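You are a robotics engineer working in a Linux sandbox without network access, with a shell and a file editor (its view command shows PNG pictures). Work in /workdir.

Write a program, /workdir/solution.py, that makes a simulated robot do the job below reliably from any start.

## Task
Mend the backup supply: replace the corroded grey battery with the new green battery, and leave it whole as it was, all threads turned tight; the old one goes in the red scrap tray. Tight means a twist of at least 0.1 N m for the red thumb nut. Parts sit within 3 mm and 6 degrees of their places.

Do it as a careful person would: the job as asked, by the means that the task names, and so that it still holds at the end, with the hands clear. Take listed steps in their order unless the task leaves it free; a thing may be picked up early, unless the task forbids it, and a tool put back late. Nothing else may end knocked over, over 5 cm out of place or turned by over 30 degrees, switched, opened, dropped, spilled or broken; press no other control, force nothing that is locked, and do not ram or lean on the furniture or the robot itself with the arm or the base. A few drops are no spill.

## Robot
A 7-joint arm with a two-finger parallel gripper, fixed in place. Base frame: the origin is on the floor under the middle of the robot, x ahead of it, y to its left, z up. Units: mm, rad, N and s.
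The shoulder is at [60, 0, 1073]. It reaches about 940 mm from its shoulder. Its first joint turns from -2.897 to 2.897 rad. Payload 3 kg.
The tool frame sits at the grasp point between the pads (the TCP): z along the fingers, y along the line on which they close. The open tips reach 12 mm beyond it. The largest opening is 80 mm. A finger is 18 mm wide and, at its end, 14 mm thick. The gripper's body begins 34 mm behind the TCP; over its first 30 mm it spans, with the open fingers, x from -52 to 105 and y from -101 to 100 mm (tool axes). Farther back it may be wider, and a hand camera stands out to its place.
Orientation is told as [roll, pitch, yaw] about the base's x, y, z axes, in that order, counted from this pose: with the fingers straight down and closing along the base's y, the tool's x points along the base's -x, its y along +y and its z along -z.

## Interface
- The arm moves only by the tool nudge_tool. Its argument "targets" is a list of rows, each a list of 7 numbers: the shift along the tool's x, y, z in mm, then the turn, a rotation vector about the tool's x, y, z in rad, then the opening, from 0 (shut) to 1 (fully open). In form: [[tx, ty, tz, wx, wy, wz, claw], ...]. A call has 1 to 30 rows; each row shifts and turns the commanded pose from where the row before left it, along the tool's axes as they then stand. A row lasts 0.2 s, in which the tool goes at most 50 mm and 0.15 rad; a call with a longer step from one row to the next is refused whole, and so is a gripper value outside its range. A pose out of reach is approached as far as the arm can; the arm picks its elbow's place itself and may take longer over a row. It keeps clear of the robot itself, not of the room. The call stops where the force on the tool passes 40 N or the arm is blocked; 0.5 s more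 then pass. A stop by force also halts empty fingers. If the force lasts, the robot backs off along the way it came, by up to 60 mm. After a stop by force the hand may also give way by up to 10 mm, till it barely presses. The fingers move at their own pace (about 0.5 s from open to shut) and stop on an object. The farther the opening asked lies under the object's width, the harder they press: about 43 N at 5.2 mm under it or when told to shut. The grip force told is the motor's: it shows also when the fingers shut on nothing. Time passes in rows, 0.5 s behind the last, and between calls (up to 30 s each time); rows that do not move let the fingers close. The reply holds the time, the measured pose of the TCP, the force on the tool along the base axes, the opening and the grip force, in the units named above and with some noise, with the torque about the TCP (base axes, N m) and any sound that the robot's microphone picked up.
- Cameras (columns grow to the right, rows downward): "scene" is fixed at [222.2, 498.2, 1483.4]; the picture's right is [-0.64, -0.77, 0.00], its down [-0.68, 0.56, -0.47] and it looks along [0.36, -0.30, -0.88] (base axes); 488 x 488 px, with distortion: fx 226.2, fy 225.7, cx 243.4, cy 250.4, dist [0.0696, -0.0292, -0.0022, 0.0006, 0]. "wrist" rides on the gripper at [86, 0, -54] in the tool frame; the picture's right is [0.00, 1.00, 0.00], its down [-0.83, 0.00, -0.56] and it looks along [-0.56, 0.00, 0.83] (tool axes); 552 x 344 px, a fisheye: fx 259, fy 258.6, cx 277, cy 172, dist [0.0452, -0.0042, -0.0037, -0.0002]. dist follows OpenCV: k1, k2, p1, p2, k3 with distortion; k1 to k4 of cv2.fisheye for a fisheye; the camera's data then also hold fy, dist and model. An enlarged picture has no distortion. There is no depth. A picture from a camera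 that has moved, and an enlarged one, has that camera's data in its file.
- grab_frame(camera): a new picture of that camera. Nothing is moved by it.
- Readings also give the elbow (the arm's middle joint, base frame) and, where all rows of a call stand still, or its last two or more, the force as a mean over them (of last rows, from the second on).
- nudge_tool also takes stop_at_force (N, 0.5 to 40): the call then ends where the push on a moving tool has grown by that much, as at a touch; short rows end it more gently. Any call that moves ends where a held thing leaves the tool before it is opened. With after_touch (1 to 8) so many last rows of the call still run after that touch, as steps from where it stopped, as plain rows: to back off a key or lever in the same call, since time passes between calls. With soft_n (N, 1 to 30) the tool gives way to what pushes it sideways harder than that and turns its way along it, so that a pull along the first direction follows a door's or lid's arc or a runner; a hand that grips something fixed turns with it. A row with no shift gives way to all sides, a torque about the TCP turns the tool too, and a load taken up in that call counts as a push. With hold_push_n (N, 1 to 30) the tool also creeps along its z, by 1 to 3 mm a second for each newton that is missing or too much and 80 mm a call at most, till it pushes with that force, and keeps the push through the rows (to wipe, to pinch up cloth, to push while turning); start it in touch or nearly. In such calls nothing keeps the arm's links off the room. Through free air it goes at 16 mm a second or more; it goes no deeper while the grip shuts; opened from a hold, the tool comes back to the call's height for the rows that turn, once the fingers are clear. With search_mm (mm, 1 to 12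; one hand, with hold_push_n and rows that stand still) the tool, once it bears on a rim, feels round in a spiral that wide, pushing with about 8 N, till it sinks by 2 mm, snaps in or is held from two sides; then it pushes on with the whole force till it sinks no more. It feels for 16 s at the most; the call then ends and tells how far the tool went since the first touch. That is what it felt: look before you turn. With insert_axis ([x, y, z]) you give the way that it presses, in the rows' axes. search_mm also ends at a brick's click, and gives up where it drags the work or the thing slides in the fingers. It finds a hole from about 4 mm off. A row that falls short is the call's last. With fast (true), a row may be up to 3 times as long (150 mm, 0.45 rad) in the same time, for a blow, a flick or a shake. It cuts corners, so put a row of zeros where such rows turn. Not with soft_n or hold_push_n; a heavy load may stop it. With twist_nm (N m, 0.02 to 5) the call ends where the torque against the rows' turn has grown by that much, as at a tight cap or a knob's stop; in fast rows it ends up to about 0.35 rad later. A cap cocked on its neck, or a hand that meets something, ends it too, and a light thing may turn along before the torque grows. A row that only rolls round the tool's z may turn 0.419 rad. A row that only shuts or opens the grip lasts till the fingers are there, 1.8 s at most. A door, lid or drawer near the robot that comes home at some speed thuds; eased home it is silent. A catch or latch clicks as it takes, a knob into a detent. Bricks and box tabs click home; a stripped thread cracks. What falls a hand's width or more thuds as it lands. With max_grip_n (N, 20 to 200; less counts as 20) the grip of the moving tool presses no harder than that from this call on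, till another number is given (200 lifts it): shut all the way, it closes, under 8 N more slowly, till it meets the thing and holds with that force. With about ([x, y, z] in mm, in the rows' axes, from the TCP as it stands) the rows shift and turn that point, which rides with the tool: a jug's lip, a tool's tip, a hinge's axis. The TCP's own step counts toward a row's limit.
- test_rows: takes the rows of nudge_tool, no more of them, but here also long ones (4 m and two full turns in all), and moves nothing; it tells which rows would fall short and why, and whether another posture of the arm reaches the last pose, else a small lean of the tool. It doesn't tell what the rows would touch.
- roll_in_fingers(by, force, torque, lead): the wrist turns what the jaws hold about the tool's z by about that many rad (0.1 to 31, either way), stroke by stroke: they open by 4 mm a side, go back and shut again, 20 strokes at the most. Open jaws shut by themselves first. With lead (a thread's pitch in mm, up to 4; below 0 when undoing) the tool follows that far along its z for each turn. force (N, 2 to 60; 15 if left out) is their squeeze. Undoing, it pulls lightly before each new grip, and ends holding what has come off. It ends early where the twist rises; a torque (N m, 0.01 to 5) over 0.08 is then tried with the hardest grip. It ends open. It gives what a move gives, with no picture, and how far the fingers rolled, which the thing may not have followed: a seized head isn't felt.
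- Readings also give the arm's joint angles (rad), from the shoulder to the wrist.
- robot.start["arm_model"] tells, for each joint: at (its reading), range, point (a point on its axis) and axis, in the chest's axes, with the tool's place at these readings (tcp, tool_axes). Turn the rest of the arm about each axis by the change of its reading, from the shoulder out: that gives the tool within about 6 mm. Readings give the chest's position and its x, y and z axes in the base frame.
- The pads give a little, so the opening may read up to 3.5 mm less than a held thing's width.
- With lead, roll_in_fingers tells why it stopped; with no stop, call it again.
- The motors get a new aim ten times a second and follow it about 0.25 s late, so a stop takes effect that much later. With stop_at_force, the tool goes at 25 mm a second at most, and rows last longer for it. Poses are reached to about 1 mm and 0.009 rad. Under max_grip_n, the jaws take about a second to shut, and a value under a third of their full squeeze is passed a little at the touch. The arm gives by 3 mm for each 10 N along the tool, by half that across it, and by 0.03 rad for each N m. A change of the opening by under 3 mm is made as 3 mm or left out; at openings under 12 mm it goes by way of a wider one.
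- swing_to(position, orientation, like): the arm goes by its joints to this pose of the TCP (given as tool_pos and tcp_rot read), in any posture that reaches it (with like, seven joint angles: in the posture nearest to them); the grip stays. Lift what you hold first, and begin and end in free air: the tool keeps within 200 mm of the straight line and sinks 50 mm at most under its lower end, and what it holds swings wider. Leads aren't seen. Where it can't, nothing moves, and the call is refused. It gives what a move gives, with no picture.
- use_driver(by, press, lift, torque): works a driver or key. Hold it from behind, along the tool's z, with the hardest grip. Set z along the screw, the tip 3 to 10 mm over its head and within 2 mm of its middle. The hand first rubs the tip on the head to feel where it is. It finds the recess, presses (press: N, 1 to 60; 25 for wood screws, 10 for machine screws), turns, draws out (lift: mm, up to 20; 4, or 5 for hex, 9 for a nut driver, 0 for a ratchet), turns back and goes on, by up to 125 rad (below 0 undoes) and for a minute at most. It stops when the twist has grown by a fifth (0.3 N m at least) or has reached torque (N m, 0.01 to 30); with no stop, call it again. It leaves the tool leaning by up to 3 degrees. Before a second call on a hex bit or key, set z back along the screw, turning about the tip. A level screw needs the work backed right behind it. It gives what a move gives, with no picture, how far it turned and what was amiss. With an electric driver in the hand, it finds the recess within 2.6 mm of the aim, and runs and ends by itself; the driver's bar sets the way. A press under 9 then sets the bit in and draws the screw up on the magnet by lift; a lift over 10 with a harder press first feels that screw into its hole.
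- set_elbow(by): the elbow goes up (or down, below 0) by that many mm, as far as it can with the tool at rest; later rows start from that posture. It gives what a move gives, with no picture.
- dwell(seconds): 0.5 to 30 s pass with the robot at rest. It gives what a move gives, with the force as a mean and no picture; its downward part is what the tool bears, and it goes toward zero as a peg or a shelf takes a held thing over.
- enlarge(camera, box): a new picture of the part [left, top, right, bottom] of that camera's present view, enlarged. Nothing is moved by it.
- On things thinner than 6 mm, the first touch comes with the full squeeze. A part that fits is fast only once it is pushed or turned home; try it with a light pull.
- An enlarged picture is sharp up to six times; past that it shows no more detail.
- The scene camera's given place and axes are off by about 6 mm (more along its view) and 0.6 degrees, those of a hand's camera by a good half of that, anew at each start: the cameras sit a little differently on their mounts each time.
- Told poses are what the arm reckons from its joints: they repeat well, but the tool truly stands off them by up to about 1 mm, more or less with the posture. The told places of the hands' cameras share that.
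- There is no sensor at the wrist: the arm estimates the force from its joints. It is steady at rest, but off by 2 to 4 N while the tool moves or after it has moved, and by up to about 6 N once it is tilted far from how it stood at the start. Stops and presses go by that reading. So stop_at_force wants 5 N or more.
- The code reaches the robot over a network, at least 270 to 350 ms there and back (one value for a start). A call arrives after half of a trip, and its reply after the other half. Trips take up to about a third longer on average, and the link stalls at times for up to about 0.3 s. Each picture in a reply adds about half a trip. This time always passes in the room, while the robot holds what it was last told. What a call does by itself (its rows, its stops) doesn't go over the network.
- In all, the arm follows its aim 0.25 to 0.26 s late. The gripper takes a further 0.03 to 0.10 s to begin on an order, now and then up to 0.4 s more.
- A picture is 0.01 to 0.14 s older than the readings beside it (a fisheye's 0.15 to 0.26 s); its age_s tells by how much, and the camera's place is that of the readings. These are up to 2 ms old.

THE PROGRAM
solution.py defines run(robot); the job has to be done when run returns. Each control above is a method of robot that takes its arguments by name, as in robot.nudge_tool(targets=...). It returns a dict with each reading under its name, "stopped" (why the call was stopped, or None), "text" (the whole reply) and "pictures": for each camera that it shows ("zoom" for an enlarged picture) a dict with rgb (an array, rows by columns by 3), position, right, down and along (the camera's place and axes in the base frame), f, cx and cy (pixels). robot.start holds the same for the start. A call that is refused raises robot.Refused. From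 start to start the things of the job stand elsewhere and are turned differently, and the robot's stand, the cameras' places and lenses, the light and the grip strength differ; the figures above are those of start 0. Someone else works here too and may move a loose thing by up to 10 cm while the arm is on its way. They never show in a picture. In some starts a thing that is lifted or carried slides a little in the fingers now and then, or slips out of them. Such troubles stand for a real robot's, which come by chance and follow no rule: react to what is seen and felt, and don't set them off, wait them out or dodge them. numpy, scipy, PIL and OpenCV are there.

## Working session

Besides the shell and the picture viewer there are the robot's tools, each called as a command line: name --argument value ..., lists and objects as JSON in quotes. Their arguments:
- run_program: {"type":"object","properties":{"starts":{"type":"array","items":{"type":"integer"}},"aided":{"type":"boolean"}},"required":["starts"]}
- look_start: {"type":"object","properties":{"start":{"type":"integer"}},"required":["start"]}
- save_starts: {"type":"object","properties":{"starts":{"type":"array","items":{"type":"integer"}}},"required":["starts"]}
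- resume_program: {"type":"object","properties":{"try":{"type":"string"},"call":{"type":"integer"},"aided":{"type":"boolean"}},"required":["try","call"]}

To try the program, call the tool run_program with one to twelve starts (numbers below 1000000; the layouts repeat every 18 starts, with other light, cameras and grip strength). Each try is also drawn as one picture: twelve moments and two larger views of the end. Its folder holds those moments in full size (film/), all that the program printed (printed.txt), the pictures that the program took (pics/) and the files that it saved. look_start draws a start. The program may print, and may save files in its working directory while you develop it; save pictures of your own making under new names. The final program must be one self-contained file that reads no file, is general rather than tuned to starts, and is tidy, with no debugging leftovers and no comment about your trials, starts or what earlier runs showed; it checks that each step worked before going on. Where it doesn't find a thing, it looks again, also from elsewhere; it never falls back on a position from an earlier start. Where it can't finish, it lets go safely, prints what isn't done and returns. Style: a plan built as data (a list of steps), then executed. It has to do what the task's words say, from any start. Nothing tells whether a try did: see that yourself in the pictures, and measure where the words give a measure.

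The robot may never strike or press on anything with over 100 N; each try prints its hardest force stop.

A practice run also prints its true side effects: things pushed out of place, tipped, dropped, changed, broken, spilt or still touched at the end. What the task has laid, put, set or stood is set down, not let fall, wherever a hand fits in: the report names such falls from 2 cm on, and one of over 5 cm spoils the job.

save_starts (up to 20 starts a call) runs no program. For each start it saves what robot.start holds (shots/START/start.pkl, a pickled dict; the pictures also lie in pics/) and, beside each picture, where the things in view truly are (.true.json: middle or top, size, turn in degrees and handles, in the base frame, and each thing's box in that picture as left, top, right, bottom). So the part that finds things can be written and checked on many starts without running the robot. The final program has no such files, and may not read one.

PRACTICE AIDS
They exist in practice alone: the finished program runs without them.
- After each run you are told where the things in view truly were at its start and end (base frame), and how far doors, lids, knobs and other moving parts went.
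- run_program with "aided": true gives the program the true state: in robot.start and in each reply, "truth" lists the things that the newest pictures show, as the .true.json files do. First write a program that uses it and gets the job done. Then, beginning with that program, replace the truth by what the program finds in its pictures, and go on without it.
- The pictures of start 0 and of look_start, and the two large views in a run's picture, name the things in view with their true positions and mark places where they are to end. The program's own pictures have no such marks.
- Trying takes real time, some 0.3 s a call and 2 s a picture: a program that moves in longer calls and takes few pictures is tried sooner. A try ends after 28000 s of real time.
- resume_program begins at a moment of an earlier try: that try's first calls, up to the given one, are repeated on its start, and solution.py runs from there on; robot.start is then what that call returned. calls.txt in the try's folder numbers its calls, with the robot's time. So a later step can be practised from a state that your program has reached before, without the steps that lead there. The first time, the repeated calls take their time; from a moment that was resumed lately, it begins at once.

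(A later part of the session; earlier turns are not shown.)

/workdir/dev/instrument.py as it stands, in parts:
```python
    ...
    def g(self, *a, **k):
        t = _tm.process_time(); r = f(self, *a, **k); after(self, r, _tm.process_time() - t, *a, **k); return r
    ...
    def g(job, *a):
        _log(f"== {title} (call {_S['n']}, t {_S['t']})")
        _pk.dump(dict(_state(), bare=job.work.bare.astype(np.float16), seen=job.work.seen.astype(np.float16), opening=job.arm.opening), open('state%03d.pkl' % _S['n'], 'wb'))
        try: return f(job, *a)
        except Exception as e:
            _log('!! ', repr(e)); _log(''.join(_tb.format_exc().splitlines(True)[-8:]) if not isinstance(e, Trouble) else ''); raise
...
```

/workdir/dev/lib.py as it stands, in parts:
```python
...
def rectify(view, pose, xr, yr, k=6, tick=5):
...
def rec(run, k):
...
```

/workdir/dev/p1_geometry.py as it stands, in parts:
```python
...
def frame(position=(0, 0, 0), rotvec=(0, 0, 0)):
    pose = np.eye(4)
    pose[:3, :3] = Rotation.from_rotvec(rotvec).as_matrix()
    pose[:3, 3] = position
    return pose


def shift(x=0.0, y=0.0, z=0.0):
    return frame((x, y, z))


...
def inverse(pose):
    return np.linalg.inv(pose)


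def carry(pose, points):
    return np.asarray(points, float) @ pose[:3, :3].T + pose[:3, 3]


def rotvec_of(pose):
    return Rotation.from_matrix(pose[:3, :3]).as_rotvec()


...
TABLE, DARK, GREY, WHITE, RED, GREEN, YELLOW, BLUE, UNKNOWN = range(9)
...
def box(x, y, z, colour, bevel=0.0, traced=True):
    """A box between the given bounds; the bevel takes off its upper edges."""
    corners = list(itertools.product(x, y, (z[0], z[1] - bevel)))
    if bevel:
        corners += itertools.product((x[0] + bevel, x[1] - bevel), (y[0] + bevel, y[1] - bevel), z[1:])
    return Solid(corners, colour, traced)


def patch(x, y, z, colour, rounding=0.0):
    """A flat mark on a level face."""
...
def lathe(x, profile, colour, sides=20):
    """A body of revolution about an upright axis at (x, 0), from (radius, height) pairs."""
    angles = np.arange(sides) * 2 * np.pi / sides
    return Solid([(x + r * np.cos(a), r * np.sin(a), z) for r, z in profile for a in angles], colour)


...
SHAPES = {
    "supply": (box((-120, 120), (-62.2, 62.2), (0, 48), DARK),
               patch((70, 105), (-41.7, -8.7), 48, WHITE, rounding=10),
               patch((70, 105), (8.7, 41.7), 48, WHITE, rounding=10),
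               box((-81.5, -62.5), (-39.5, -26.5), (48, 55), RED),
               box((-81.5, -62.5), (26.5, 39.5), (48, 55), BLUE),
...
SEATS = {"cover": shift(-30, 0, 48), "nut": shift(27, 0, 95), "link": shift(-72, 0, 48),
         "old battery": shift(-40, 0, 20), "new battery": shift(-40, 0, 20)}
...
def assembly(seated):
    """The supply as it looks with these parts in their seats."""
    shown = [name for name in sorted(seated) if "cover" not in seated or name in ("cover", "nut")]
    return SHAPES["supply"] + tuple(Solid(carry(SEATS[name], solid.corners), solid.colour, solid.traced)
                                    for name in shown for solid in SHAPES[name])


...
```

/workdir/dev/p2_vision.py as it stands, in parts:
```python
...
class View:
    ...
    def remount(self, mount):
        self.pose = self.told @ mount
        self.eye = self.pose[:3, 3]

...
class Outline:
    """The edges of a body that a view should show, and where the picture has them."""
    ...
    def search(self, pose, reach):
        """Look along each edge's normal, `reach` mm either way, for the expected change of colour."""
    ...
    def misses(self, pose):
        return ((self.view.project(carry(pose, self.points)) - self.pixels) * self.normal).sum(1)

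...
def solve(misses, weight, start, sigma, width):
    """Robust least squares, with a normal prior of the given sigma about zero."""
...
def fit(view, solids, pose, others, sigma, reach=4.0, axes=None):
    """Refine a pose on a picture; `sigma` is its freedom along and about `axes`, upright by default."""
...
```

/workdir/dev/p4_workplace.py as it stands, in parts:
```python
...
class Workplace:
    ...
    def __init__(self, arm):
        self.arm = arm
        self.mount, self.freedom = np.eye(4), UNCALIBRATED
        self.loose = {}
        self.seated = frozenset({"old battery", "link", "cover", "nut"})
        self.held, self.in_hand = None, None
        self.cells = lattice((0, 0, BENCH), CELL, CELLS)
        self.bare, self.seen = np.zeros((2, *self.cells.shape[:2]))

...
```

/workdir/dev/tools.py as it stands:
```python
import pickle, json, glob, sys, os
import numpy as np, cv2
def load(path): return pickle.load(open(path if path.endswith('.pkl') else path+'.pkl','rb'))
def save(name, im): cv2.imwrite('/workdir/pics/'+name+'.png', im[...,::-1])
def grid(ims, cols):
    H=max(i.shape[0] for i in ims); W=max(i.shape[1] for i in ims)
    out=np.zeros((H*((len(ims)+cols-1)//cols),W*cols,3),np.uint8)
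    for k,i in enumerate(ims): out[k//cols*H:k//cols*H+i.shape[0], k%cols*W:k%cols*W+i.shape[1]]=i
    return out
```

```bash
cd /workdir; cat > dev/lg.sh <<'E'
#!/bin/bash
# lg.sh run_dir_glob 'from pattern' [lines]
f=$(ls -d /workdir/runs/$1*/ | head -1)log.txt
awk -v p="$2" 'index($0,p){s=1} s' $f | sed -e "s/{'mean force[^}]*\]}//; s/'mean force': \[[^]]*\]//; s/'stop_at_force'/saf/; s/'sum'://; s/, / /g; s/'//g; s/ M\[[^]]*\]//" | grep -v "reach 12.0 q 0.[01]" | cut -c1-${W:-190} | head -${3:-40}
E
chmod +x dev/lg.sh; for s in 0 3 6 9; do echo START $s; dev/lg.sh 016_start$s "== put the cover on" 60 | tail -11; done; echo; dev/lg.sh 016_start1 "== put the new" 30
```

```text
START 0
  #141 t474.9 nudge {n: 2  [-46.17 0.23 0.35 -0.01 0.0 -0.0] o: 0} -> [614.0 339.5 932.2] [0.0 0.007 1.646] F[0.3 0.1 -0.9] w15.6 j7 -0.967  
  #142 t476.7 nudge {saf: 8.0 n: 5  [0.14 -0.06 22.11 -0.0 -0.0 -0.0] o: 0} -> [613.9 338.9 909.7] [0.0 0.007 1.646] F[0.7 0.9 0.5] w15.6 j7 -0.958  
  #143 t479.5 nudge {saf: 8.0 n: 10  [-0.6 -0.21 45.6 -0.0 -0.0 -0.0] o: 0} -> [613.9 339.6 863.4] [0.004 0.004 1.652] F[1.1 0.0 0.5] w15.6 j7 -0.948  
  #144 t480.5 nudge {n: 1  [0.5 -0.37 -0.7 -0.0 0.0 -0.0] o: 0} -> [613.8 339.5 864.1] [0.004 0.004 1.652] F[1.1 0.1 0.5] w15.6 j7 -0.948  
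  #145 t481.5 nudge {n: 1  [0.41 -0.48 -0.0 -0.0 0.0 -0.0] o: 0} -> [614.5 338.9 864.6] [0.004 0.004 1.652] F[1.2 0.0 0.4] w15.6 j7 -0.949  
  #146 t484.5 nudge {saf: 8.0 n: 17  [-0.47 0.34 24.5 0.0 0.0 0.0] o: 0} -> [614.4 337.8 853.3] [0.002 0.003 1.651] F[0.5 -0.8 1.6] w15.6 j7 -0.944 TOUCH 
      landed 3.21 over
!!  Trouble(the cover does not sink into its seat)

  #147 picture 34 wrist
      held cover sup 0.93 tool in part [-2.5 -0.4 61.7|0.0 0.2 -179.6] err -0.1 0.4 0.0 yaw -0.8 tilt 0
START 3
      match supply reach 4.0 q 0.63 sup 1.00 [437.1 -152.1 740.1|0.0 -0.0 -96.7] moved 2.02 err 0.1 1.9 0.6 yaw 0.3 tilt 0 (0.1s)
  #152 t483.6 nudge {n: 3  [-47.08 1.12 0.11 -0.0 0.0 -0.01] o: 0} -> [441.1 -118.7 931.3] [0.003 -0.004 1.459] F[0.2 -1.2 0.1] w15.8 j7 -1.784  
  #153 t485.5 nudge {saf: 8.0 n: 5  [0.21 0.06 21.07 0.0 0.0 0.0] o: 0} -> [441.3 -118.8 910.6] [0.002 -0.004 1.459] F[1.7 -0.6 -0.1] w15.8 j7 -1.778  
  #154 t488.3 nudge {saf: 8.0 n: 10  [0.23 0.25 46.37 0.0 0.0 0.0] o: 0} -> [441.6 -118.6 864.8] [-0.005 -0.003 1.459] F[0.7 0.0 0.4] w15.8 j7 -1.77  
  #155 t489.3 nudge {n: 1  [0.24 0.89 0.57 -0.0 0.0 0.0] o: 0} -> [440.4 -118.6 864.8] [-0.005 -0.003 1.459] F[1.7 -0.3 0.1] w15.8 j7 -1.772  
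  #156 t491.4 nudge {saf: 8.0 n: 17  [0.23 -0.55 24.57 -0.0 -0.0 0.0] o: 0} -> [440.9 -118.8 860.2] [-0.007 0.002 1.454] F[0.8 -1.8 0.6] w15.8 j7 -1.754 TOUCH 
      landed 9.97 over
!!  Trouble(the cover does not sink into its seat)

  #157 picture 36 wrist
      held cover sup 0.91 tool in part [-3.3 0.1 61.9|0.0 -0.8 -179.9] err 0.6 -0.5 -0.2 yaw 0.2 tilt 1
START 6
  #155 t502.0 nudge {saf: 8.0 n: 5  [0.6 0.12 21.59 -0.0 -0.0 -0.0] o: 0} -> [497.0 -133.7 909.9] [-0.002 0.003 1.496] F[0.3 -1.1 -0.2] w15.8 j7 -1.784  
  #156 t504.9 nudge {saf: 8.0 n: 10  [-0.51 0.62 46.38 -0.0 -0.0 -0.0] o: 0} -> [495.7 -133.3 863.7] [-0.002 -0.007 1.498] F[0.5 0.4 0.2] w15.8 j7 -1.681  
  #157 t505.9 nudge {n: 1  [0.35 -0.64 0.17 -0.0 0.0 0.0] o: 0} -> [495.8 -133.3 864.0] [-0.003 -0.007 1.498] F[0.7 0.3 0.2] w15.8 j7 -1.681  
  #158 t507.0 nudge {n: 1  [0.36 -0.47 0.47 0.0 0.0 -0.0] o: 0} -> [497.3 -133.6 863.5] [-0.002 -0.007 1.498] F[1.0 -0.3 -0.5] w15.8 j7 -1.677  
  #159 t508.1 nudge {n: 1  [0.17 0.98 -0.04 -0.0 0.0 0.0] o: 0} -> [496.5 -134.0 863.1] [-0.003 -0.007 1.498] F[1.1 -0.4 -0.8] w15.8 j7 -1.679  
  #160 t511.0 nudge {saf: 8.0 n: 16  [-0.67 0.13 23.59 -0.0 0.01 0.0] o: 0} -> [495.7 -134.9 852.9] [-0.004 -0.003 1.497] F[1.2 -2.2 0.4] w15.8 j7 -1.644 TOUCH 
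      landed 3.39 over
!!  Trouble(the cover does not sink into its seat)

  #161 picture 37 wrist
      held cover sup 0.96 tool in part [-2.2 0.3 61.4|-0.0 -0.1 180.0] err -0.7 0.0 0.0 yaw -0.2 tilt 0
START 9
      match supply reach 4.0 q 0.65 sup 1.00 [155.1 471.4 740.0|0.0 -0.0 5.9] moved 2.04 err -2.9 0.4 0.5 yaw -0.1 tilt 0 (0.1s)
  #144 t487.8 nudge {n: 3  [-46.76 0.27 0.18 -0.01 0.0 0.01] o: 0} -> [123.0 467.4 931.4] [0.0 0.002 -3.039] F[0.6 1.2 -0.7] w15.7 j7 -1.817  
  #145 t489.7 nudge {saf: 8.0 n: 5  [0.36 -0.29 21.68 -0.0 -0.0 -0.0] o: 0} -> [123.7 468.5 909.4] [0.0 0.002 -3.039] F[-0.2 0.3 -1.2] w15.7 j7 -1.651  
  #146 t492.6 nudge {saf: 8.0 n: 10  [-0.45 0.73 45.68 -0.0 -0.0 -0.0] o: 0} -> [123.1 467.1 863.5] [0.0 -0.012 -3.041] F[0.4 -0.3 0.5] w15.7 j7 -1.473  
  #147 t493.7 nudge {n: 1  [0.93 -0.58 -0.25 0.0 0.0 -0.0] o: 0} -> [124.2 467.9 863.5] [0.0 -0.012 -3.041] F[-0.1 0.4 0.0] w15.7 j7 -1.473  
  #148 t496.6 nudge {saf: 8.0 n: 16  [-0.7 0.09 23.79 -0.0 0.01 -0.0] o: 0} -> [124.4 468.2 853.2] [0.002 -0.007 -3.04] F[1.0 -1.2 0.9] w15.7 j7 -1.433 TOUCH 
      landed 3.48 over
!!  Trouble(the cover does not sink into its seat)

  #149 picture 34 wrist
      held cover sup 0.94 tool in part [-2.2 -0.1 61.8|0.0 -0.1 -179.9] err -0.5 0.4 -0.1 yaw -0.3 tilt 0

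== put the new battery in (call 91 t 376.1)
  #92 t381.4 nudge {n: 22  [-310.25 -378.47 4.1 0.13 -0.15 0.86] o: 59} -> [275.7 804.0 885.6] [-0.265 -0.004 2.838] F[-1.5 -2.4 -1.2] w59.0 j7 -1.333  
  #93 t382.4 nudge {n: 1  [0.0 0.0 0.0 0.0 0.0 0.0] o: 63} -> [276.0 803.9 885.5] [-0.265 -0.004 2.838] F[-1.5 -2.6 -1.1] w63.0 j7 -1.335  
  #94 picture 23 wrist
      match new battery reach 4.0 q 0.68 sup 0.91 [274.5 803.0 739.9|0.0 0.0 163.0] moved 0.78 err 0.5 -1.0 0.2 yaw 0.0 tilt 0 (0.0s)
  #95 t386.9 nudge {saf: 8.0 n: 15  [-1.06 20.16 68.7 0.0 0.0 -0.01] o: 63} -> [274.3 803.9 813.8] [-0.274 0.003 2.838] F[-0.5 -1.0 -1.1] w63.0 j7 -1.319  
  #96 picture 24 wrist
      match new battery reach 4.0 q 0.62 sup 0.80 [274.5 802.8 740.0|0.0 0.0 163.0] moved 0.21 err 0.5 -1.1 0.3 yaw -0.0 tilt 0 (0.1s)
  #97 t390.3 nudge {saf: 8.0 n: 10  [0.41 8.37 26.48 -0.0 -0.0 -0.01] o: 63} -> [274.2 803.2 786.8] [-0.274 0.004 2.847] F[-0.4 -1.7 1.1] w63.0 j7 -1.332  
  #98 t391.4 nudge {n: 1  [0.35 0.45 0.66 0.0 -0.0 0.0] o: 63} -> [274.6 803.3 785.7] [-0.274 0.004 2.847] F[-0.6 -2.0 0.6] w63.0 j7 -1.332  
  #99 t393.2 nudge {n: 1  [0.0 0.0 0.0 0.0 0.0 0.0] o: 0} -> [274.4 803.4 788.8] [-0.267 0.003 2.846] F[-1.0 -2.0 4.4] w45.7 j7 -1.337  
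  #100 t394.9 nudge {n: 1  [0.0 0.0 0.0 0.0 0.0 0.0] o: 63} -> [274.4 803.3 788.8] [-0.269 0.003 2.846] F[-0.9 -1.8 -0.6] w62.6 j7 -1.335  
!!  Trouble(the fingers missed the new battery)

  #101 picture 25 wrist
```

```bash
cd /workdir; grep -h "mount" runs/016*/log.txt; dev/lg.sh 016_start15 "== put the cover on" 70 | tail -52
```

```text
      mount [-0.8 -3.6 -3.2|-0.1 -0.0 0.2] supply [617.0 304.7 740.0|0.0 0.0 -85.7] err -0.0 0.7 0.5 yaw -0.7 tilt 0
      mount [-0.9 2.4 1.6|0.1 -0.0 0.0] supply [274.8 479.0 740.0|0.0 0.0 -39.8] err 0.8 -1.0 0.5 yaw 0.2 tilt 0
      mount [1.1 1.1 6.0|-0.2 -0.1 -0.0] supply [378.1 -549.7 740.0|0.0 0.0 -135.3] err 0.1 0.3 0.5 yaw -0.3 tilt 0
      mount [-1.5 -0.8 -3.3|-0.3 0.2 0.2] supply [437.1 -154.0 740.0|0.0 0.0 -96.7] err 0.1 0.0 0.5 yaw 0.3 tilt 0
      mount [-0.4 -1.0 -8.2|-0.6 -0.1 -0.1] supply [493.9 -168.4 740.0|0.0 0.0 -94.3] err -0.1 -0.4 0.5 yaw -0.3 tilt 0
      mount [1.7 3.0 0.9|0.1 -0.1 0.1] supply [157.4 471.4 740.0|0.0 0.0 5.9] err -0.6 0.4 0.5 yaw -0.1 tilt 0
  #155 t502.9 nudge {saf: 8.0 n: 10  [-0.25 0.27 27.7 0.0 -0.0 -0.0] o: 36} -> [301.7 -298.1 801.9] [-0.005 -0.003 0.784] F[0.3 1.3 -0.2] w34.4 j7 -1.642  
  #156 t503.9 nudge {n: 1  [-0.78 0.3 -0.3 -0.0 0.0 0.0] o: 36} -> [302.5 -297.3 802.4] [-0.005 -0.003 0.784] F[0.2 1.3 -0.4] w34.4 j7 -1.639  
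  #157 t505.1 nudge {n: 1  [0.0 0.0 0.0 0.0 0.0 0.0] o: 0} -> [302.3 -297.3 802.3] [-0.005 -0.003 0.784] F[0.3 1.1 -0.5] w15.8 j7 -1.639  
  #158 t508.3 nudge {n: 12  [-0.05 -0.08 -16.0 -0.0 0.0 0.0] o: 0} -> [302.7 -297.2 818.6] [-0.005 -0.003 0.784] F[-0.3 0.5 -0.2] w15.8 j7 -1.655  
  #159 t511.5 nudge {n: 12  [0.01 -0.36 -113.87 -0.0 0.0 0.0] o: 0} -> [301.3 -296.7 932.7] [-0.005 -0.003 0.784] F[0.3 0.3 -1.7] w15.8 j7 -1.723  
  #160 t514.7 nudge {n: 12  [135.49 -234.15 0.45 -0.01 -0.0 0.0] o: 0} -> [370.3 -559.2 931.3] [0.0 -0.005 0.784] F[-1.7 1.3 -0.5] w15.8 j7 -1.847  
  #161 picture 37 wrist
      held cover sup 0.72 tool in part [-3.2 0.7 62.0|-0.0 -0.2 179.9] err 0.5 1.0 -0.2 yaw -0.0 tilt 0
      match supply reach 4.0 q 0.65 sup 1.00 [379.4 -547.3 740.0|0.0 -0.0 -135.1] moved 2.68 err 1.4 2.7 0.5 yaw 0.9 tilt 0 (0.1s)
  #162 t516.8 nudge {n: 3  [-48.1 1.29 -0.46 0.0 0.0 0.0] o: 0} -> [402.9 -523.7 932.7] [0.0 -0.005 0.784] F[-1.1 -1.1 -0.5] w15.8 j7 -1.768  
  #163 t518.6 nudge {saf: 8.0 n: 5  [0.15 -0.86 22.69 0.0 0.0 0.0] o: 0} -> [404.5 -524.3 909.8] [0.002 -0.005 0.775] F[0.1 -0.6 -1.1] w15.8 j7 -1.758  
  #164 t521.5 nudge {saf: 8.0 n: 10  [0.97 0.64 45.78 0.0 0.0 -0.01] o: 0} -> [403.3 -524.4 863.7] [0.0 -0.005 0.784] F[-0.3 0.0 0.6] w15.8 j7 -1.751  
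  #165 t524.4 nudge {saf: 8.0 n: 16  [-0.05 -0.08 23.69 0.0 0.0 0.0] o: 0} -> [402.3 -525.2 850.4] [-0.002 0.0 0.779] F[-1.9 -0.7 -0.2] w15.8 j7 -1.74 TOUCH 
      landed 0.39 over
  #166 t525.6 nudge {n: 1  [0.0 0.0 0.0 0.0 0.0 0.0] o: 32} -> [403.3 -525.0 850.4] [-0.002 0.002 0.779] F[-1.3 0.3 1.2] w31.6 j7 -1.737  
  #167 t527.4 nudge {n: 5  [0.12 -0.12 -60.0 -0.0 -0.0 0.0] o: 32} -> [403.1 -524.3 910.6] [-0.002 0.002 0.779] F[-0.4 0.3 0.5] w31.6 j7 -1.745  
== turn the thumb nut tight (call 167 t 527.4)
  #168 t530.5 nudge {n: 11  [8.64 230.38 25.47 -0.0 -0.0 -0.88] o: 32} -> [180.6 -440.3 885.0] [-0.007 -0.002 1.657] F[-0.9 0.3 1.8] w31.6 j7 -2.969  
  #169 t531.7 nudge {n: 1  [0.0 0.0 0.0 0.0 0.0 0.0] o: 38} -> [180.5 -440.2 885.0] [-0.007 -0.004 1.657] F[-0.9 0.2 1.8] w37.8 j7 -2.967  
  #170 picture 38 wrist
      match nut reach 4.0 q 0.65 sup 1.00 [180.7 -439.5 740.0|0.0 -0.0 94.7] moved 0.11 err 0.7 0.5 0.5 yaw -165.3 tilt 0 (0.0s)
  #171 t537.2 nudge {saf: 8.0 n: 21  [-0.48 0.13 102.02 -0.01 0.0 0.0] o: 38} -> [180.3 -439.7 782.5] [0.002 0.0 1.656] F[0.4 -0.9 1.9] w37.8 j7 -2.929  
  #172 picture 39 wrist
      match nut reach 4.0 q 0.73 sup 0.98 [180.9 -439.5 740.0|0.0 -0.0 94.7] moved 0.18 err 0.9 0.5 0.5 yaw -165.3 tilt 0 (0.0s)
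  #173 t540.5 nudge {saf: 8.0 n: 10  [-0.12 -0.6 27.54 0.0 -0.0 0.0] o: 38} -> [180.9 -440.1 754.6] [0.002 0.0 1.656] F[0.8 -0.7 1.7] w37.8 j7 -2.92  
  #174 t541.5 nudge {n: 1  [-0.56 -0.0 -0.36 -0.0 -0.0 -0.0] o: 38} -> [180.9 -440.0 754.7] [0.002 0.0 1.656] F[0.6 -0.8 1.7] w37.8 j7 -2.92  
  #175 t542.8 nudge {n: 1  [0.0 0.0 0.0 0.0 0.0 0.0] o: 0} -> [180.9 -439.9 754.6] [0.002 0.0 1.656] F[0.5 -0.6 1.7] w17.1 j7 -2.92  
  #176 t546.0 nudge {n: 12  [0.0 0.03 -16.0 -0.0 -0.0 -0.0] o: 0} -> [180.9 -439.6 770.4] [0.002 0.0 1.656] F[0.7 -0.1 0.9] w17.1 j7 -2.92  
  #177 t549.2 nudge {n: 12  [0.3 0.25 -114.6 -0.0 -0.0 -0.0] o: 0} -> [181.5 -439.0 885.3] [0.002 0.0 1.656] F[0.2 1.2 -0.4] w17.1 j7 -2.95  
  #178 t554.4 nudge {n: 22  [-22.35 -89.58 0.02 0.0 -0.0 2.01] o: 0} -> [270.8 -503.3 885.0] [0.0 0.005 -0.353] F[-1.3 0.4 0.5] w17.1 j7 -0.845  
  #179 t559.8 nudge {n: 22  [-71.74 58.11 0.11 -0.0 -0.0 2.01] o: 0} -> [359.4 -567.0 884.8] [-0.002 -0.002 -2.365] F[-0.5 1.2 0.3] w17.1 j7 1.121  
  #180 picture 40 wrist
      held nut sup 1.00 tool in part [1.5 -0.1 14.5|-0.0 -0.2 -0.0] err 0.5 1.0 -0.2 yaw -165.5 tilt 0
      match supply reach 4.0 q 0.63 sup 0.93 [378.4 -548.9 740.1|0.0 0.0 -135.3] moved 1.94 err 0.3 1.0 0.6 yaw 0.7 tilt 0 (0.1s)
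  #181 t562.1 nudge {saf: 8.0 n: 4  [-2.36 0.41 15.23 -0.0 -0.0 -0.0] o: 0} -> [357.8 -569.1 869.7] [-0.002 -0.002 -2.367] F[0.5 0.8 1.2] w17.1 j7 1.11  
  #182 picture 41 wrist
      held nut sup 0.82 tool in part [1.4 -0.0 14.5|-0.0 -0.2 -0.0] err 0.8 0.8 -0.3 yaw -165.6 tilt 0
      match supply reach 4.0 q 0.57 sup 0.89 [377.9 -549.1 740.2|0.0 0.0 -135.3] moved 0.53 err -0.1 0.9 0.7 yaw 0.7 tilt 0 (0.0s)
  #183 t563.9 nudge {saf: 8.0 n: 2  [-0.05 -0.12 9.08 -0.0 -0.0 -0.0] o: 0} -> [358.0 -569.3 859.8] [-0.002 -0.003 -2.356] F[0.5 1.1 -0.1] w17.1 j7 1.096  
  #184 t564.9 nudge {n: 1  [-0.07 -0.38 -0.82 0.0 -0.0 0.0] o: 0} -> [358.0 -569.2 861.3] [-0.002 -0.002 -2.356] F[0.6 0.9 -0.3] w17.1 j7 1.096  
  #185 t567.0 nudge {saf: 5.0 n: 15  [-0.08 -0.32 21.68 -0.0 -0.0 0.01] o: 0} -> [357.9 -569.1 854.4] [0.002 -0.004 -2.356] F[0.4 1.1 0.7] w17.1 j7 1.091 TOUCH 
      landed 4.78 over
  #186 t569.0 nudge {hold_push_n: 4 soft_n: 3 n: 6  [0.0 0.0 0.0 0.0 0.0 0.0] o: 0} -> [357.9 -569.1 854.3] [0.003 -0.004 -2.356] F[-0.2 2.7 4.3] w17.1 j7 1.091  
  #187 t636.9 roll_ {by: 31 lead: 1.0 force: 20 torque: 0.16} -> [358.2 -568.7 850.6] [0.0 -0.005 2.875] F[-0.9 1.0 1.0] w28.2 j7 1.944  { fingers rolled: 19.897 strokes: 7}
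  #188 t711.5 roll_ {by: 31 lead: 1.0 force: 20 torque: 0.16} -> [358.2 -568.9 848.1] [-0.007 0.004 -1.48] F[-0.4 0.0 1.0] w28.2 j7 0.188 the twist at the wrist rose to the torque asked for 
  #189 t712.5 nudge {n: 1  [0.0 0.0 0.0 0.0 0.0 0.0] o: 34} -> [358.2 -568.9 848.1] [-0.007 0.004 -1.48] F[-0.4 0.0 1.1] w34.1 j7 0.188  
  #190 t714.3 nudge {n: 5  [0.24 -0.42 -60.0 0.0 0.0 0.0] o: 34} -> [358.1 -567.9 908.5] [-0.007 0.004 -1.48] F[0.0 0.1 0.0] w34.1 j7 0.222  
== stand clear (call 190 t 714.3)
  #191 t716.1 nudge {n: 5  [61.05 10.42 -51.35 -0.01 -0.01 -0.43] o: 34} -> [353.1 -505.8 959.5] [-0.002 0.002 -1.042] F[0.1 0.6 -0.9] w34.1 j7 -0.096  
  #192 picture 42 wrist
      match supply reach 4.0 q 0.50 sup 0.83 [378.1 -548.7 739.7|0.1 -0.0 -135.5] moved 0.64 err 1.0 1.3 0.2 yaw 0.5 tilt 0 (0.1s)
      match supply reach 12.0 q 0.50 sup 0.83 [378.0 -548.6 739.8|0.0 -0.0 -135.6] moved 14.38 err 1.0 1.4 0.3 yaw 0.4 tilt 0 (0.1s)
```

```bash
cd /workdir; cat > dev/t7.py <<'E'
exec(open('/workdir/dev/lib.py').read())
ims=[]
for run,k in [('runs/016_start3',3),('runs/016_start9',3),('runs/016_start6',3)]:
    v,b,d=rec(run,k); m=load(run+'/v009')['after']; v.remount(m['mount']); S=m['loose']['supply']
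    ims.append(rectify(v,S@shift(z=48),(40,130),(-70,70),k=5))
v,b,d=rec('runs/016_start9',33); ims.append(cv2.resize(v.raw[::-1,::-1].astype(np.uint8),None,fx=2,fy=2))
save('m',np.hstack([i[:688] for i in ims[:2]+ims[3:]]))
E
python3 dev/t7.py
```

```text
(no output)
```

View /workdir/pics/m.png

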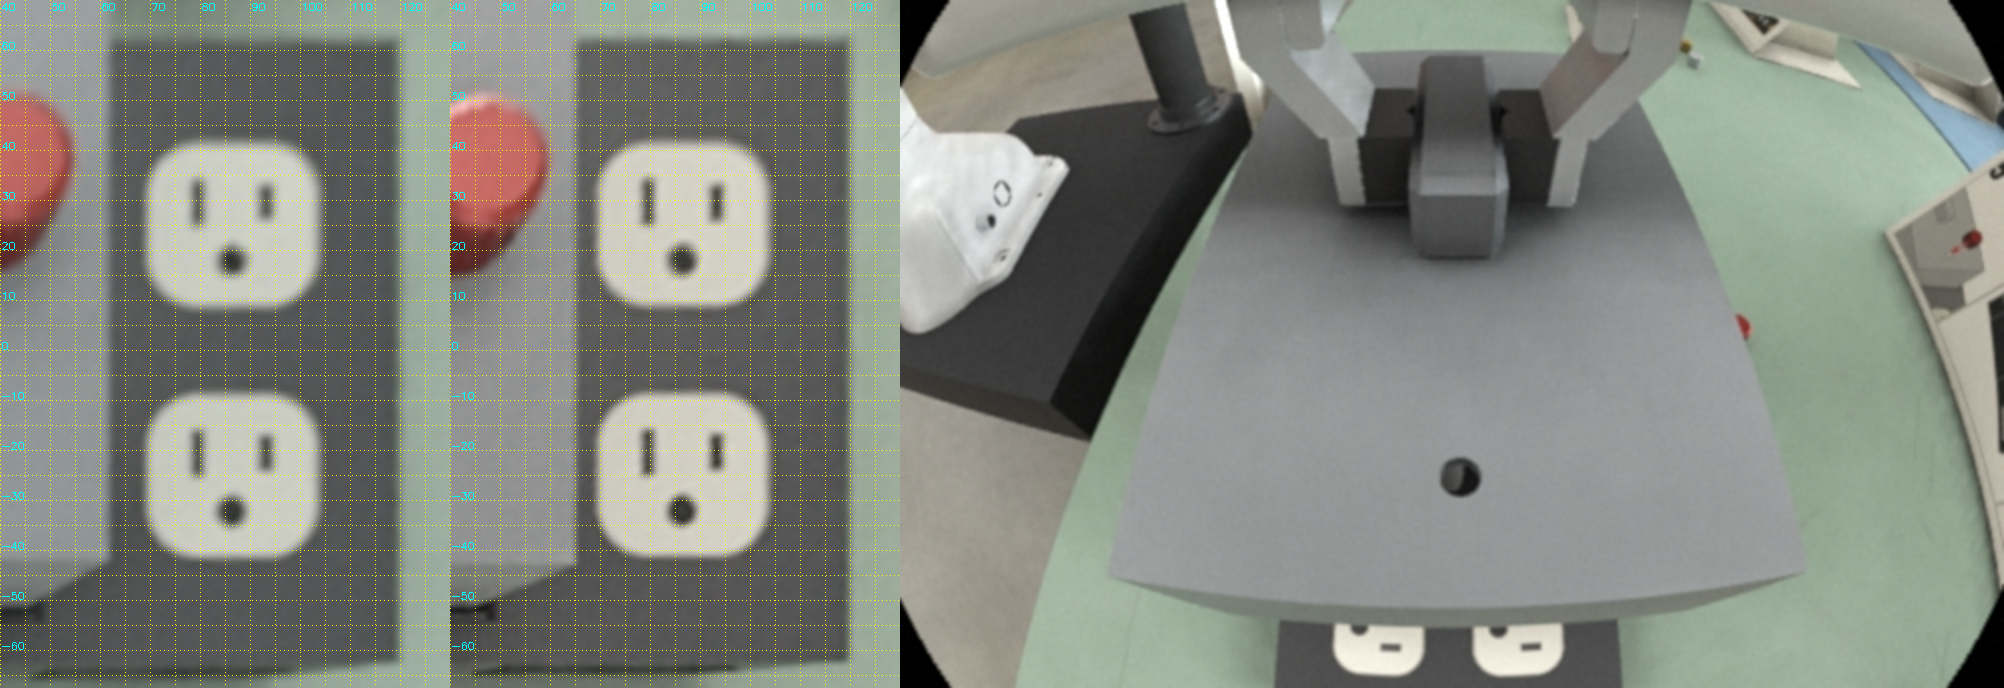

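```bash
cd /workdir; cat > dev/bundle.py <<'E'
exec(open('/workdir/dev/lib.py').read())
from scipy.spatial import cKDTree
P0=dict(sw=62.2, sl=120, sh=48, o0=68.5,o1=103.5,ov0=8.7,ov1=41.7,oround=10,oz=48, ga=86, gv=-7, gr=2.8, a0=78.3,a1=80.3,av0=-0.3,av1=9, b0=92,b1=94.3,bv0=1,bv1=8,
 k0=-81.5,k1=-62.5,kv0=26.5,kv1=39.5,kz=55, kin=3, pu=27,pr=5,pz=92,sr=3,
 cl=75,cw=51,ch=47,h0=-33,h1=17,hw=8,hz=65,hb=2,hole=57,hr=3.5,
 nr=9,nb=1,nt=1.5,ntr=7.3,nz=15,
 lw=9,ll=40,lz0=26,lz1=41,lb=2,gw=8,g0=27.5,g1=39,gz=8,
 bl=48.5,bw=21.5,bz0=43,bz1=52,bb=1,dl=48,dw=21,w0=-4,w1=40,ww=8,r0=-42,r1=-22,rv0=5,rv1=19,
 tl=65,tw=80,th=25,tt=4, su_cover=-30, sz_cover=48, sz_nut=95, su_link=-72, sz_link=48, su_bat=-40, sz_bat=20)
if os.path.exists('dev/P.json'): P0.update(json.load(open('dev/P.json')))
FIX=dict(sl=0.03,cl=0.05,cw=0.1,sh=0.1,bl=0.1,bw=0.1,bz1=0.1,lw=0.05,ll=0.1,lz1=0.1,nz=0.1,tl=0.1,tw=0.1,su_cover=0.05,sz_cover=0.1,hz=0.15)
NOM=dict(sl=120,cl=75,cw=51,sh=48,bl=48.5,bw=21.5,bz1=52,lw=9,ll=40,lz1=41,nz=15,tl=65,tw=80,su_cover=-30,sz_cover=48,hz=65)
def build(P):
    p=type('p',(),P); S={}
    out=[]
    for c in (-(p.ov0+p.ov1)/2,(p.ov0+p.ov1)/2):
        h=(p.ov1-p.ov0)/2
        out+=[patch((p.o0,p.o1),(c-h,c+h),p.oz,WHITE,rounding=p.oround), patch((p.ga-p.gr,p.ga+p.gr),(c+p.gv-p.gr,c+p.gv+p.gr),p.oz+0.1,DARK,rounding=p.gr),
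              patch((p.a0,p.a1),(c+p.av0,c+p.av1),p.oz+0.1,DARK), patch((p.b0,p.b1),(c+p.bv0,c+p.bv1),p.oz+0.1,DARK)]
    S['supply']=(box((-p.sl,p.sl),(-p.sw,p.sw),(0,p.sh),DARK),*out,
        box((p.k0,p.k1),(-p.kv1,-p.kv0),(48,p.kz),RED),box((p.k0,p.k1),(p.kv0,p.kv1),(48,p.kz),BLUE),
        lathe(p.pu,[(p.pr,48),(p.pr,p.pz)],GREY,sides=12),lathe(p.pu,[(p.sr,92),(p.sr,101.5),(1.8,103)],GREY,sides=12))
    S['cover']=(box((-p.cl,p.cl),(-p.cw,p.cw),(0,p.ch),GREY),box((p.h0,p.h1),(-p.hw,p.hw),(p.ch,p.hz),GREY,bevel=p.hb),lathe(p.hole,[(p.hr,p.ch-0.2),(p.hr,p.ch+0.1)],DARK,sides=12))
    S['nut']=(lathe(0,[(p.nr-p.nb,0),(p.nr,1),(p.nr,p.nz-p.nt),(p.ntr,p.nz)],RED),)
    S['link']=(box((-p.lw,p.lw),(-p.ll,p.ll),(p.lz0,p.lz1),YELLOW,bevel=p.lb),box((-p.gw,p.gw),(-p.g1,-p.g0),(p.gz,p.lz0),YELLOW),box((-p.gw,p.gw),(p.g0,p.g1),(p.gz,p.lz0),YELLOW),*SHAPES0['link'][-2:])
    for n,lid in (('old battery',GREY),('new battery',GREEN)):
        S[n]=(box((-p.bl,p.bl),(-p.bw,p.bw),(p.bz0,p.bz1),lid,bevel=p.bb),box((-p.dl,p.dl),(-p.dw,p.dw),(0,p.bz0),DARK),patch((p.w0,p.w1),(-p.ww,p.ww),p.bz1,WHITE),
          patch((p.r0,p.r1),(-p.rv1,-p.rv0),p.bz1,RED),patch((p.r0,p.r1),(p.rv0,p.rv1),p.bz1,BLUE),*SHAPES0[n][-3:])
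    a,b=p.tl-p.tt,p.tw-p.tt
    S['tray']=(SHAPES0['tray'][0],box((-p.tl,-a),(-p.tw,p.tw),(0,p.th),RED),box((a,p.tl),(-p.tw,p.tw),(0,p.th),RED),box((-p.tl,p.tl),(-p.tw,-b),(0,p.th),RED),box((-p.tl,p.tl),(b,p.tw),(0,p.th),RED))
    seats={'cover':shift(p.su_cover,0,p.sz_cover),'nut':shift(p.pu,0,p.sz_nut),'link':shift(p.su_link,0,p.sz_link),'old battery':shift(p.su_bat,0,p.sz_bat),'new battery':shift(p.su_bat,0,p.sz_bat)}
    return S,seats
SHAPES0=dict(SHAPES); keys=list(P0)
def corners(S,seats,key):
    if isinstance(key,str): return [s.corners for s in S[key]]
    shown=[n for n in sorted(key) if 'cover' not in key or n in ('cover','nut')]
    return [s.corners for s in S['supply']]+[carry(seats[n],s.corners) for n in shown for s in S[n]]
runs=sorted(sum([glob.glob(f'runs/{a}*') for a in sys.argv[2:]],[]))
data=[]
for r in runs:
    fs=sorted(glob.glob(r+'/v*.pkl')); mount=load(fs[-1])['after']['mount']
    for f in fs:
        v,b,d=rec(r,int(f[-7:-4]))
        if d['cam']!='wrist': continue
        v.remount(mount); st=d['after']; v.raw=None
        if 'nut' in st['seated'] and 'new battery' in st['seated']: continue
        if 'cover' in st['seated'] and 'new battery' in st['seated']: continue
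        data.append([v,{n:p for n,(s,p) in b.items()},st,d['tool'],f])
P=dict(P0)
for it in range(int(sys.argv[1])):
    S,seats=build(P); SHAPES.update(S); SEATS.update(seats); assembly.cache_clear()
    D=[build({**P,k:P[k]+0.01}) for k in keys]; cache={}
    def jac(key):
        if key not in cache:
            solids=SHAPES[key] if isinstance(key,str) else assembly(key); c0=corners(S,seats,key); cs=[corners(*d,key) for d in D]; J=[]
            for i,s in enumerate(solids):
                if not len(s.edges): continue
                dc=np.stack([(c[i]-c0[i])/0.01 for c in cs],-1); e=s.edges
                rel=s.corners[None]-e[:,None,:3]; t=(rel*e[:,None,3:6]).sum(2); on=np.linalg.norm(rel-t[...,None]*e[:,None,3:6],axis=2)<0.02
                a=np.where(on,t,1e9).argmin(1); b=np.where(on,t,-1e9).argmax(1); k=np.arange(len(e)); w=(-t[k,a]/(t[k,b]-t[k,a]))[:,None,None]
                J.append(dc[a]*(1-w)+dc[b]*w)
            cache[key]=(cKDTree(np.vstack([s.edges[:,:3] for s in solids])),np.vstack(J))
        return cache[key]
    n=len(keys)+1; H=np.zeros((n,n)); g=np.zeros(n); stats={}
    for v,poses,st,tool,f in data:
        sh={m:(assembly(st['seated']) if m=='supply' else SHAPES[m]) for m in poses}
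        for m,p in poses.items():
            dist=np.linalg.norm(p[:3,3]-v.eye)
            if dist>330: continue
            oth=[(sh[k],poses[k]) for k in poses if k!=m]+v.hand; held=m==st['held']
            sig=np.array((1.5,1,1,0.003,0.01,0.01) if held else (5,5,0.7,0.002,0.002,0.03))
            q,sup=fit(v,sh[m],p,oth,sig,3 if it==0 else 1.5,tool if held else None)
            if sup<0.55: continue
            o=Outline(v,sh[m],q,oth); o.search(q,0.8)
            if o.found.sum()<40: continue
            ax=tool if held else frame(p[:3,3]); x0=inverse(ax)@q@inverse(p)@ax; x0=np.r_[x0[:3,3],rotvec_of(x0)]/sig
            r=o.misses(q); A=np.array([(o.misses(ax@frame(e[:3],e[3:])@inverse(ax)@q)-r)/1e-3 for e in np.diag(sig)*1e-3]).T
            G=np.array([(o.misses(q@frame(e))-r)/0.01 for e in np.eye(3)*0.01]).T
            tree,J=jac(st['seated'] if m=='supply' else m); B=np.einsum('nk,nkp->np',G,J[tree.query(o.points)[1]])
            B=np.c_[B,np.clip(o.step[:,2],-1,1)]; r=r+B[:,-1]*P.get('bias',0)*0
            w=0.3*o.weight/(1+(r/0.8)**2)**2
            AA=A.T@(A*w[:,None])+np.eye(6); AB=A.T@(B*w[:,None]); K=np.linalg.solve(AA,AB)
            H+=B.T@(B*w[:,None])-AB.T@K; g+=B.T@(w*r)-K.T@(A.T@(w*r)+x0)
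            stats.setdefault(m+('*' if held else ''),[]).append((sup,np.median(np.abs(r[o.found]))))
    for i,k in enumerate(keys):
        s=FIX.get(k,1.0); H[i,i]+=1/s**2*(30 if k in FIX else 1); g[i]+=(P[k]-NOM[k])*30/s**2 if k in FIX else 0
    H[-1,-1]+=1e6 if os.environ.get('NOBIAS') else 1
    dx=-np.linalg.solve(H,g); sd=np.sqrt(np.diag(np.linalg.inv(H)))
    for i,k in enumerate(keys): P[k]+=float(np.clip(dx[i],-1,1))
    P['bb']=max(P['bb'],0.2); P['nb']=max(P['nb'],0.2)
    print(it,'bias %.2f'%dx[-1],{k:(len(s),*np.round(np.mean(s,0),2).tolist()) for k,s in stats.items()})
print(' '.join(f'{k}={P[k]:.2f}'+('?' if sd[i]>0.25 else '') for i,k in enumerate(keys)))
json.dump(P,open('dev/P.json','w'))
E
time python3 dev/bundle.py 4 015 016
```

```text
0 bias -0.26 {'supply': (146, 0.88, 0.22), 'new battery': (52, 0.9, 0.26), 'tray': (29, 0.87, 0.19), 'nut*': (2, 0.95, 0.18), 'cover*': (15, 0.83, 0.14), 'cover': (42, 0.86, 0.15), 'link*': (21, 0.78, 0.28), 'link': (24, 0.89, 0.18), 'old battery*': (7, 0.69, 0.31), 'new battery*': (13, 0.9, 0.25), 'old battery': (3, 0.68, 0.29)}
1 bias -0.25 {'supply': (141, 0.89, 0.2), 'new battery': (52, 0.89, 0.23), 'tray': (29, 0.87, 0.18), 'nut*': (3, 0.96, 0.15), 'cover*': (16, 0.86, 0.13), 'cover': (42, 0.88, 0.15), 'link*': (21, 0.83, 0.21), 'link': (24, 0.91, 0.18), 'old battery*': (7, 0.79, 0.28), 'new battery*': (13, 0.91, 0.22), 'old battery': (4, 0.75, 0.26)}
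2 bias -0.24 {'supply': (141, 0.9, 0.2), 'new battery': (52, 0.9, 0.2), 'tray': (29, 0.87, 0.18), 'nut*': (3, 0.96, 0.14), 'cover*': (16, 0.86, 0.13), 'cover': (42, 0.88, 0.15), 'link*': (21, 0.85, 0.2), 'link': (24, 0.93, 0.17), 'old battery*': (7, 0.83, 0.26), 'new battery*': (13, 0.91, 0.19), 'old battery': (4, 0.76, 0.16)}
3 bias -0.23 {'supply': (143, 0.89, 0.2), 'new battery': (52, 0.9, 0.2), 'tray': (29, 0.88, 0.17), 'nut*': (2, 0.99, 0.17), 'cover*': (16, 0.86, 0.13), 'cover': (42, 0.88, 0.15), 'link*': (21, 0.85, 0.2), 'link': (24, 0.93, 0.17), 'old battery*': (7, 0.82, 0.24), 'new battery*': (13, 0.91, 0.18), 'old battery': (4, 0.79, 0.15)}
sw=62.43 sl=120.00 sh=48.00 o0=69.51 o1=102.95 ov0=9.02 ov1=41.01 oround=10.25 oz=48.53 ga=86.06 gv=-7.22 gr=2.92 a0=77.89 a1=80.70 av0=-0.35 av1=9.14 b0=91.38 b1=94.46 bv0=0.68 bv1=8.16 k0=-81.45 k1=-62.61 kv0=26.91 kv1=40.20 kz=56.16 kin=3.00? pu=27.02 pr=5.05 pz=92.06 sr=2.66 cl=75.00 cw=51.02 ch=47.09 h0=-33.50? h1=17.30? hw=8.20? hz=65.00 hb=1.91? hole=57.01 hr=2.90 nr=8.92 nb=0.79? nt=1.28? ntr=7.54? nz=15.00 lw=9.00 ll=39.99 lz0=27.07? lz1=41.00 lb=2.34 gw=8.22 g0=28.66? g1=39.37 gz=8.02? bl=48.50 bw=21.49 bz0=44.16 bz1=51.99 bb=1.07 dl=48.49 dw=21.64 w0=-3.91 w1=40.00 ww=8.02 r0=-42.12 r1=-21.98 rv0=4.92 rv1=19.11 tl=65.00 tw=80.00 th=24.59 tt=3.71 su_cover=-30.00 sz_cover=48.00 sz_nut=94.83 su_link=-72.05 sz_link=48.49 su_bat=-40.03 sz_bat=20.30
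real	1m36.325s
user	2m46.658s
sys	0m0.911s
```

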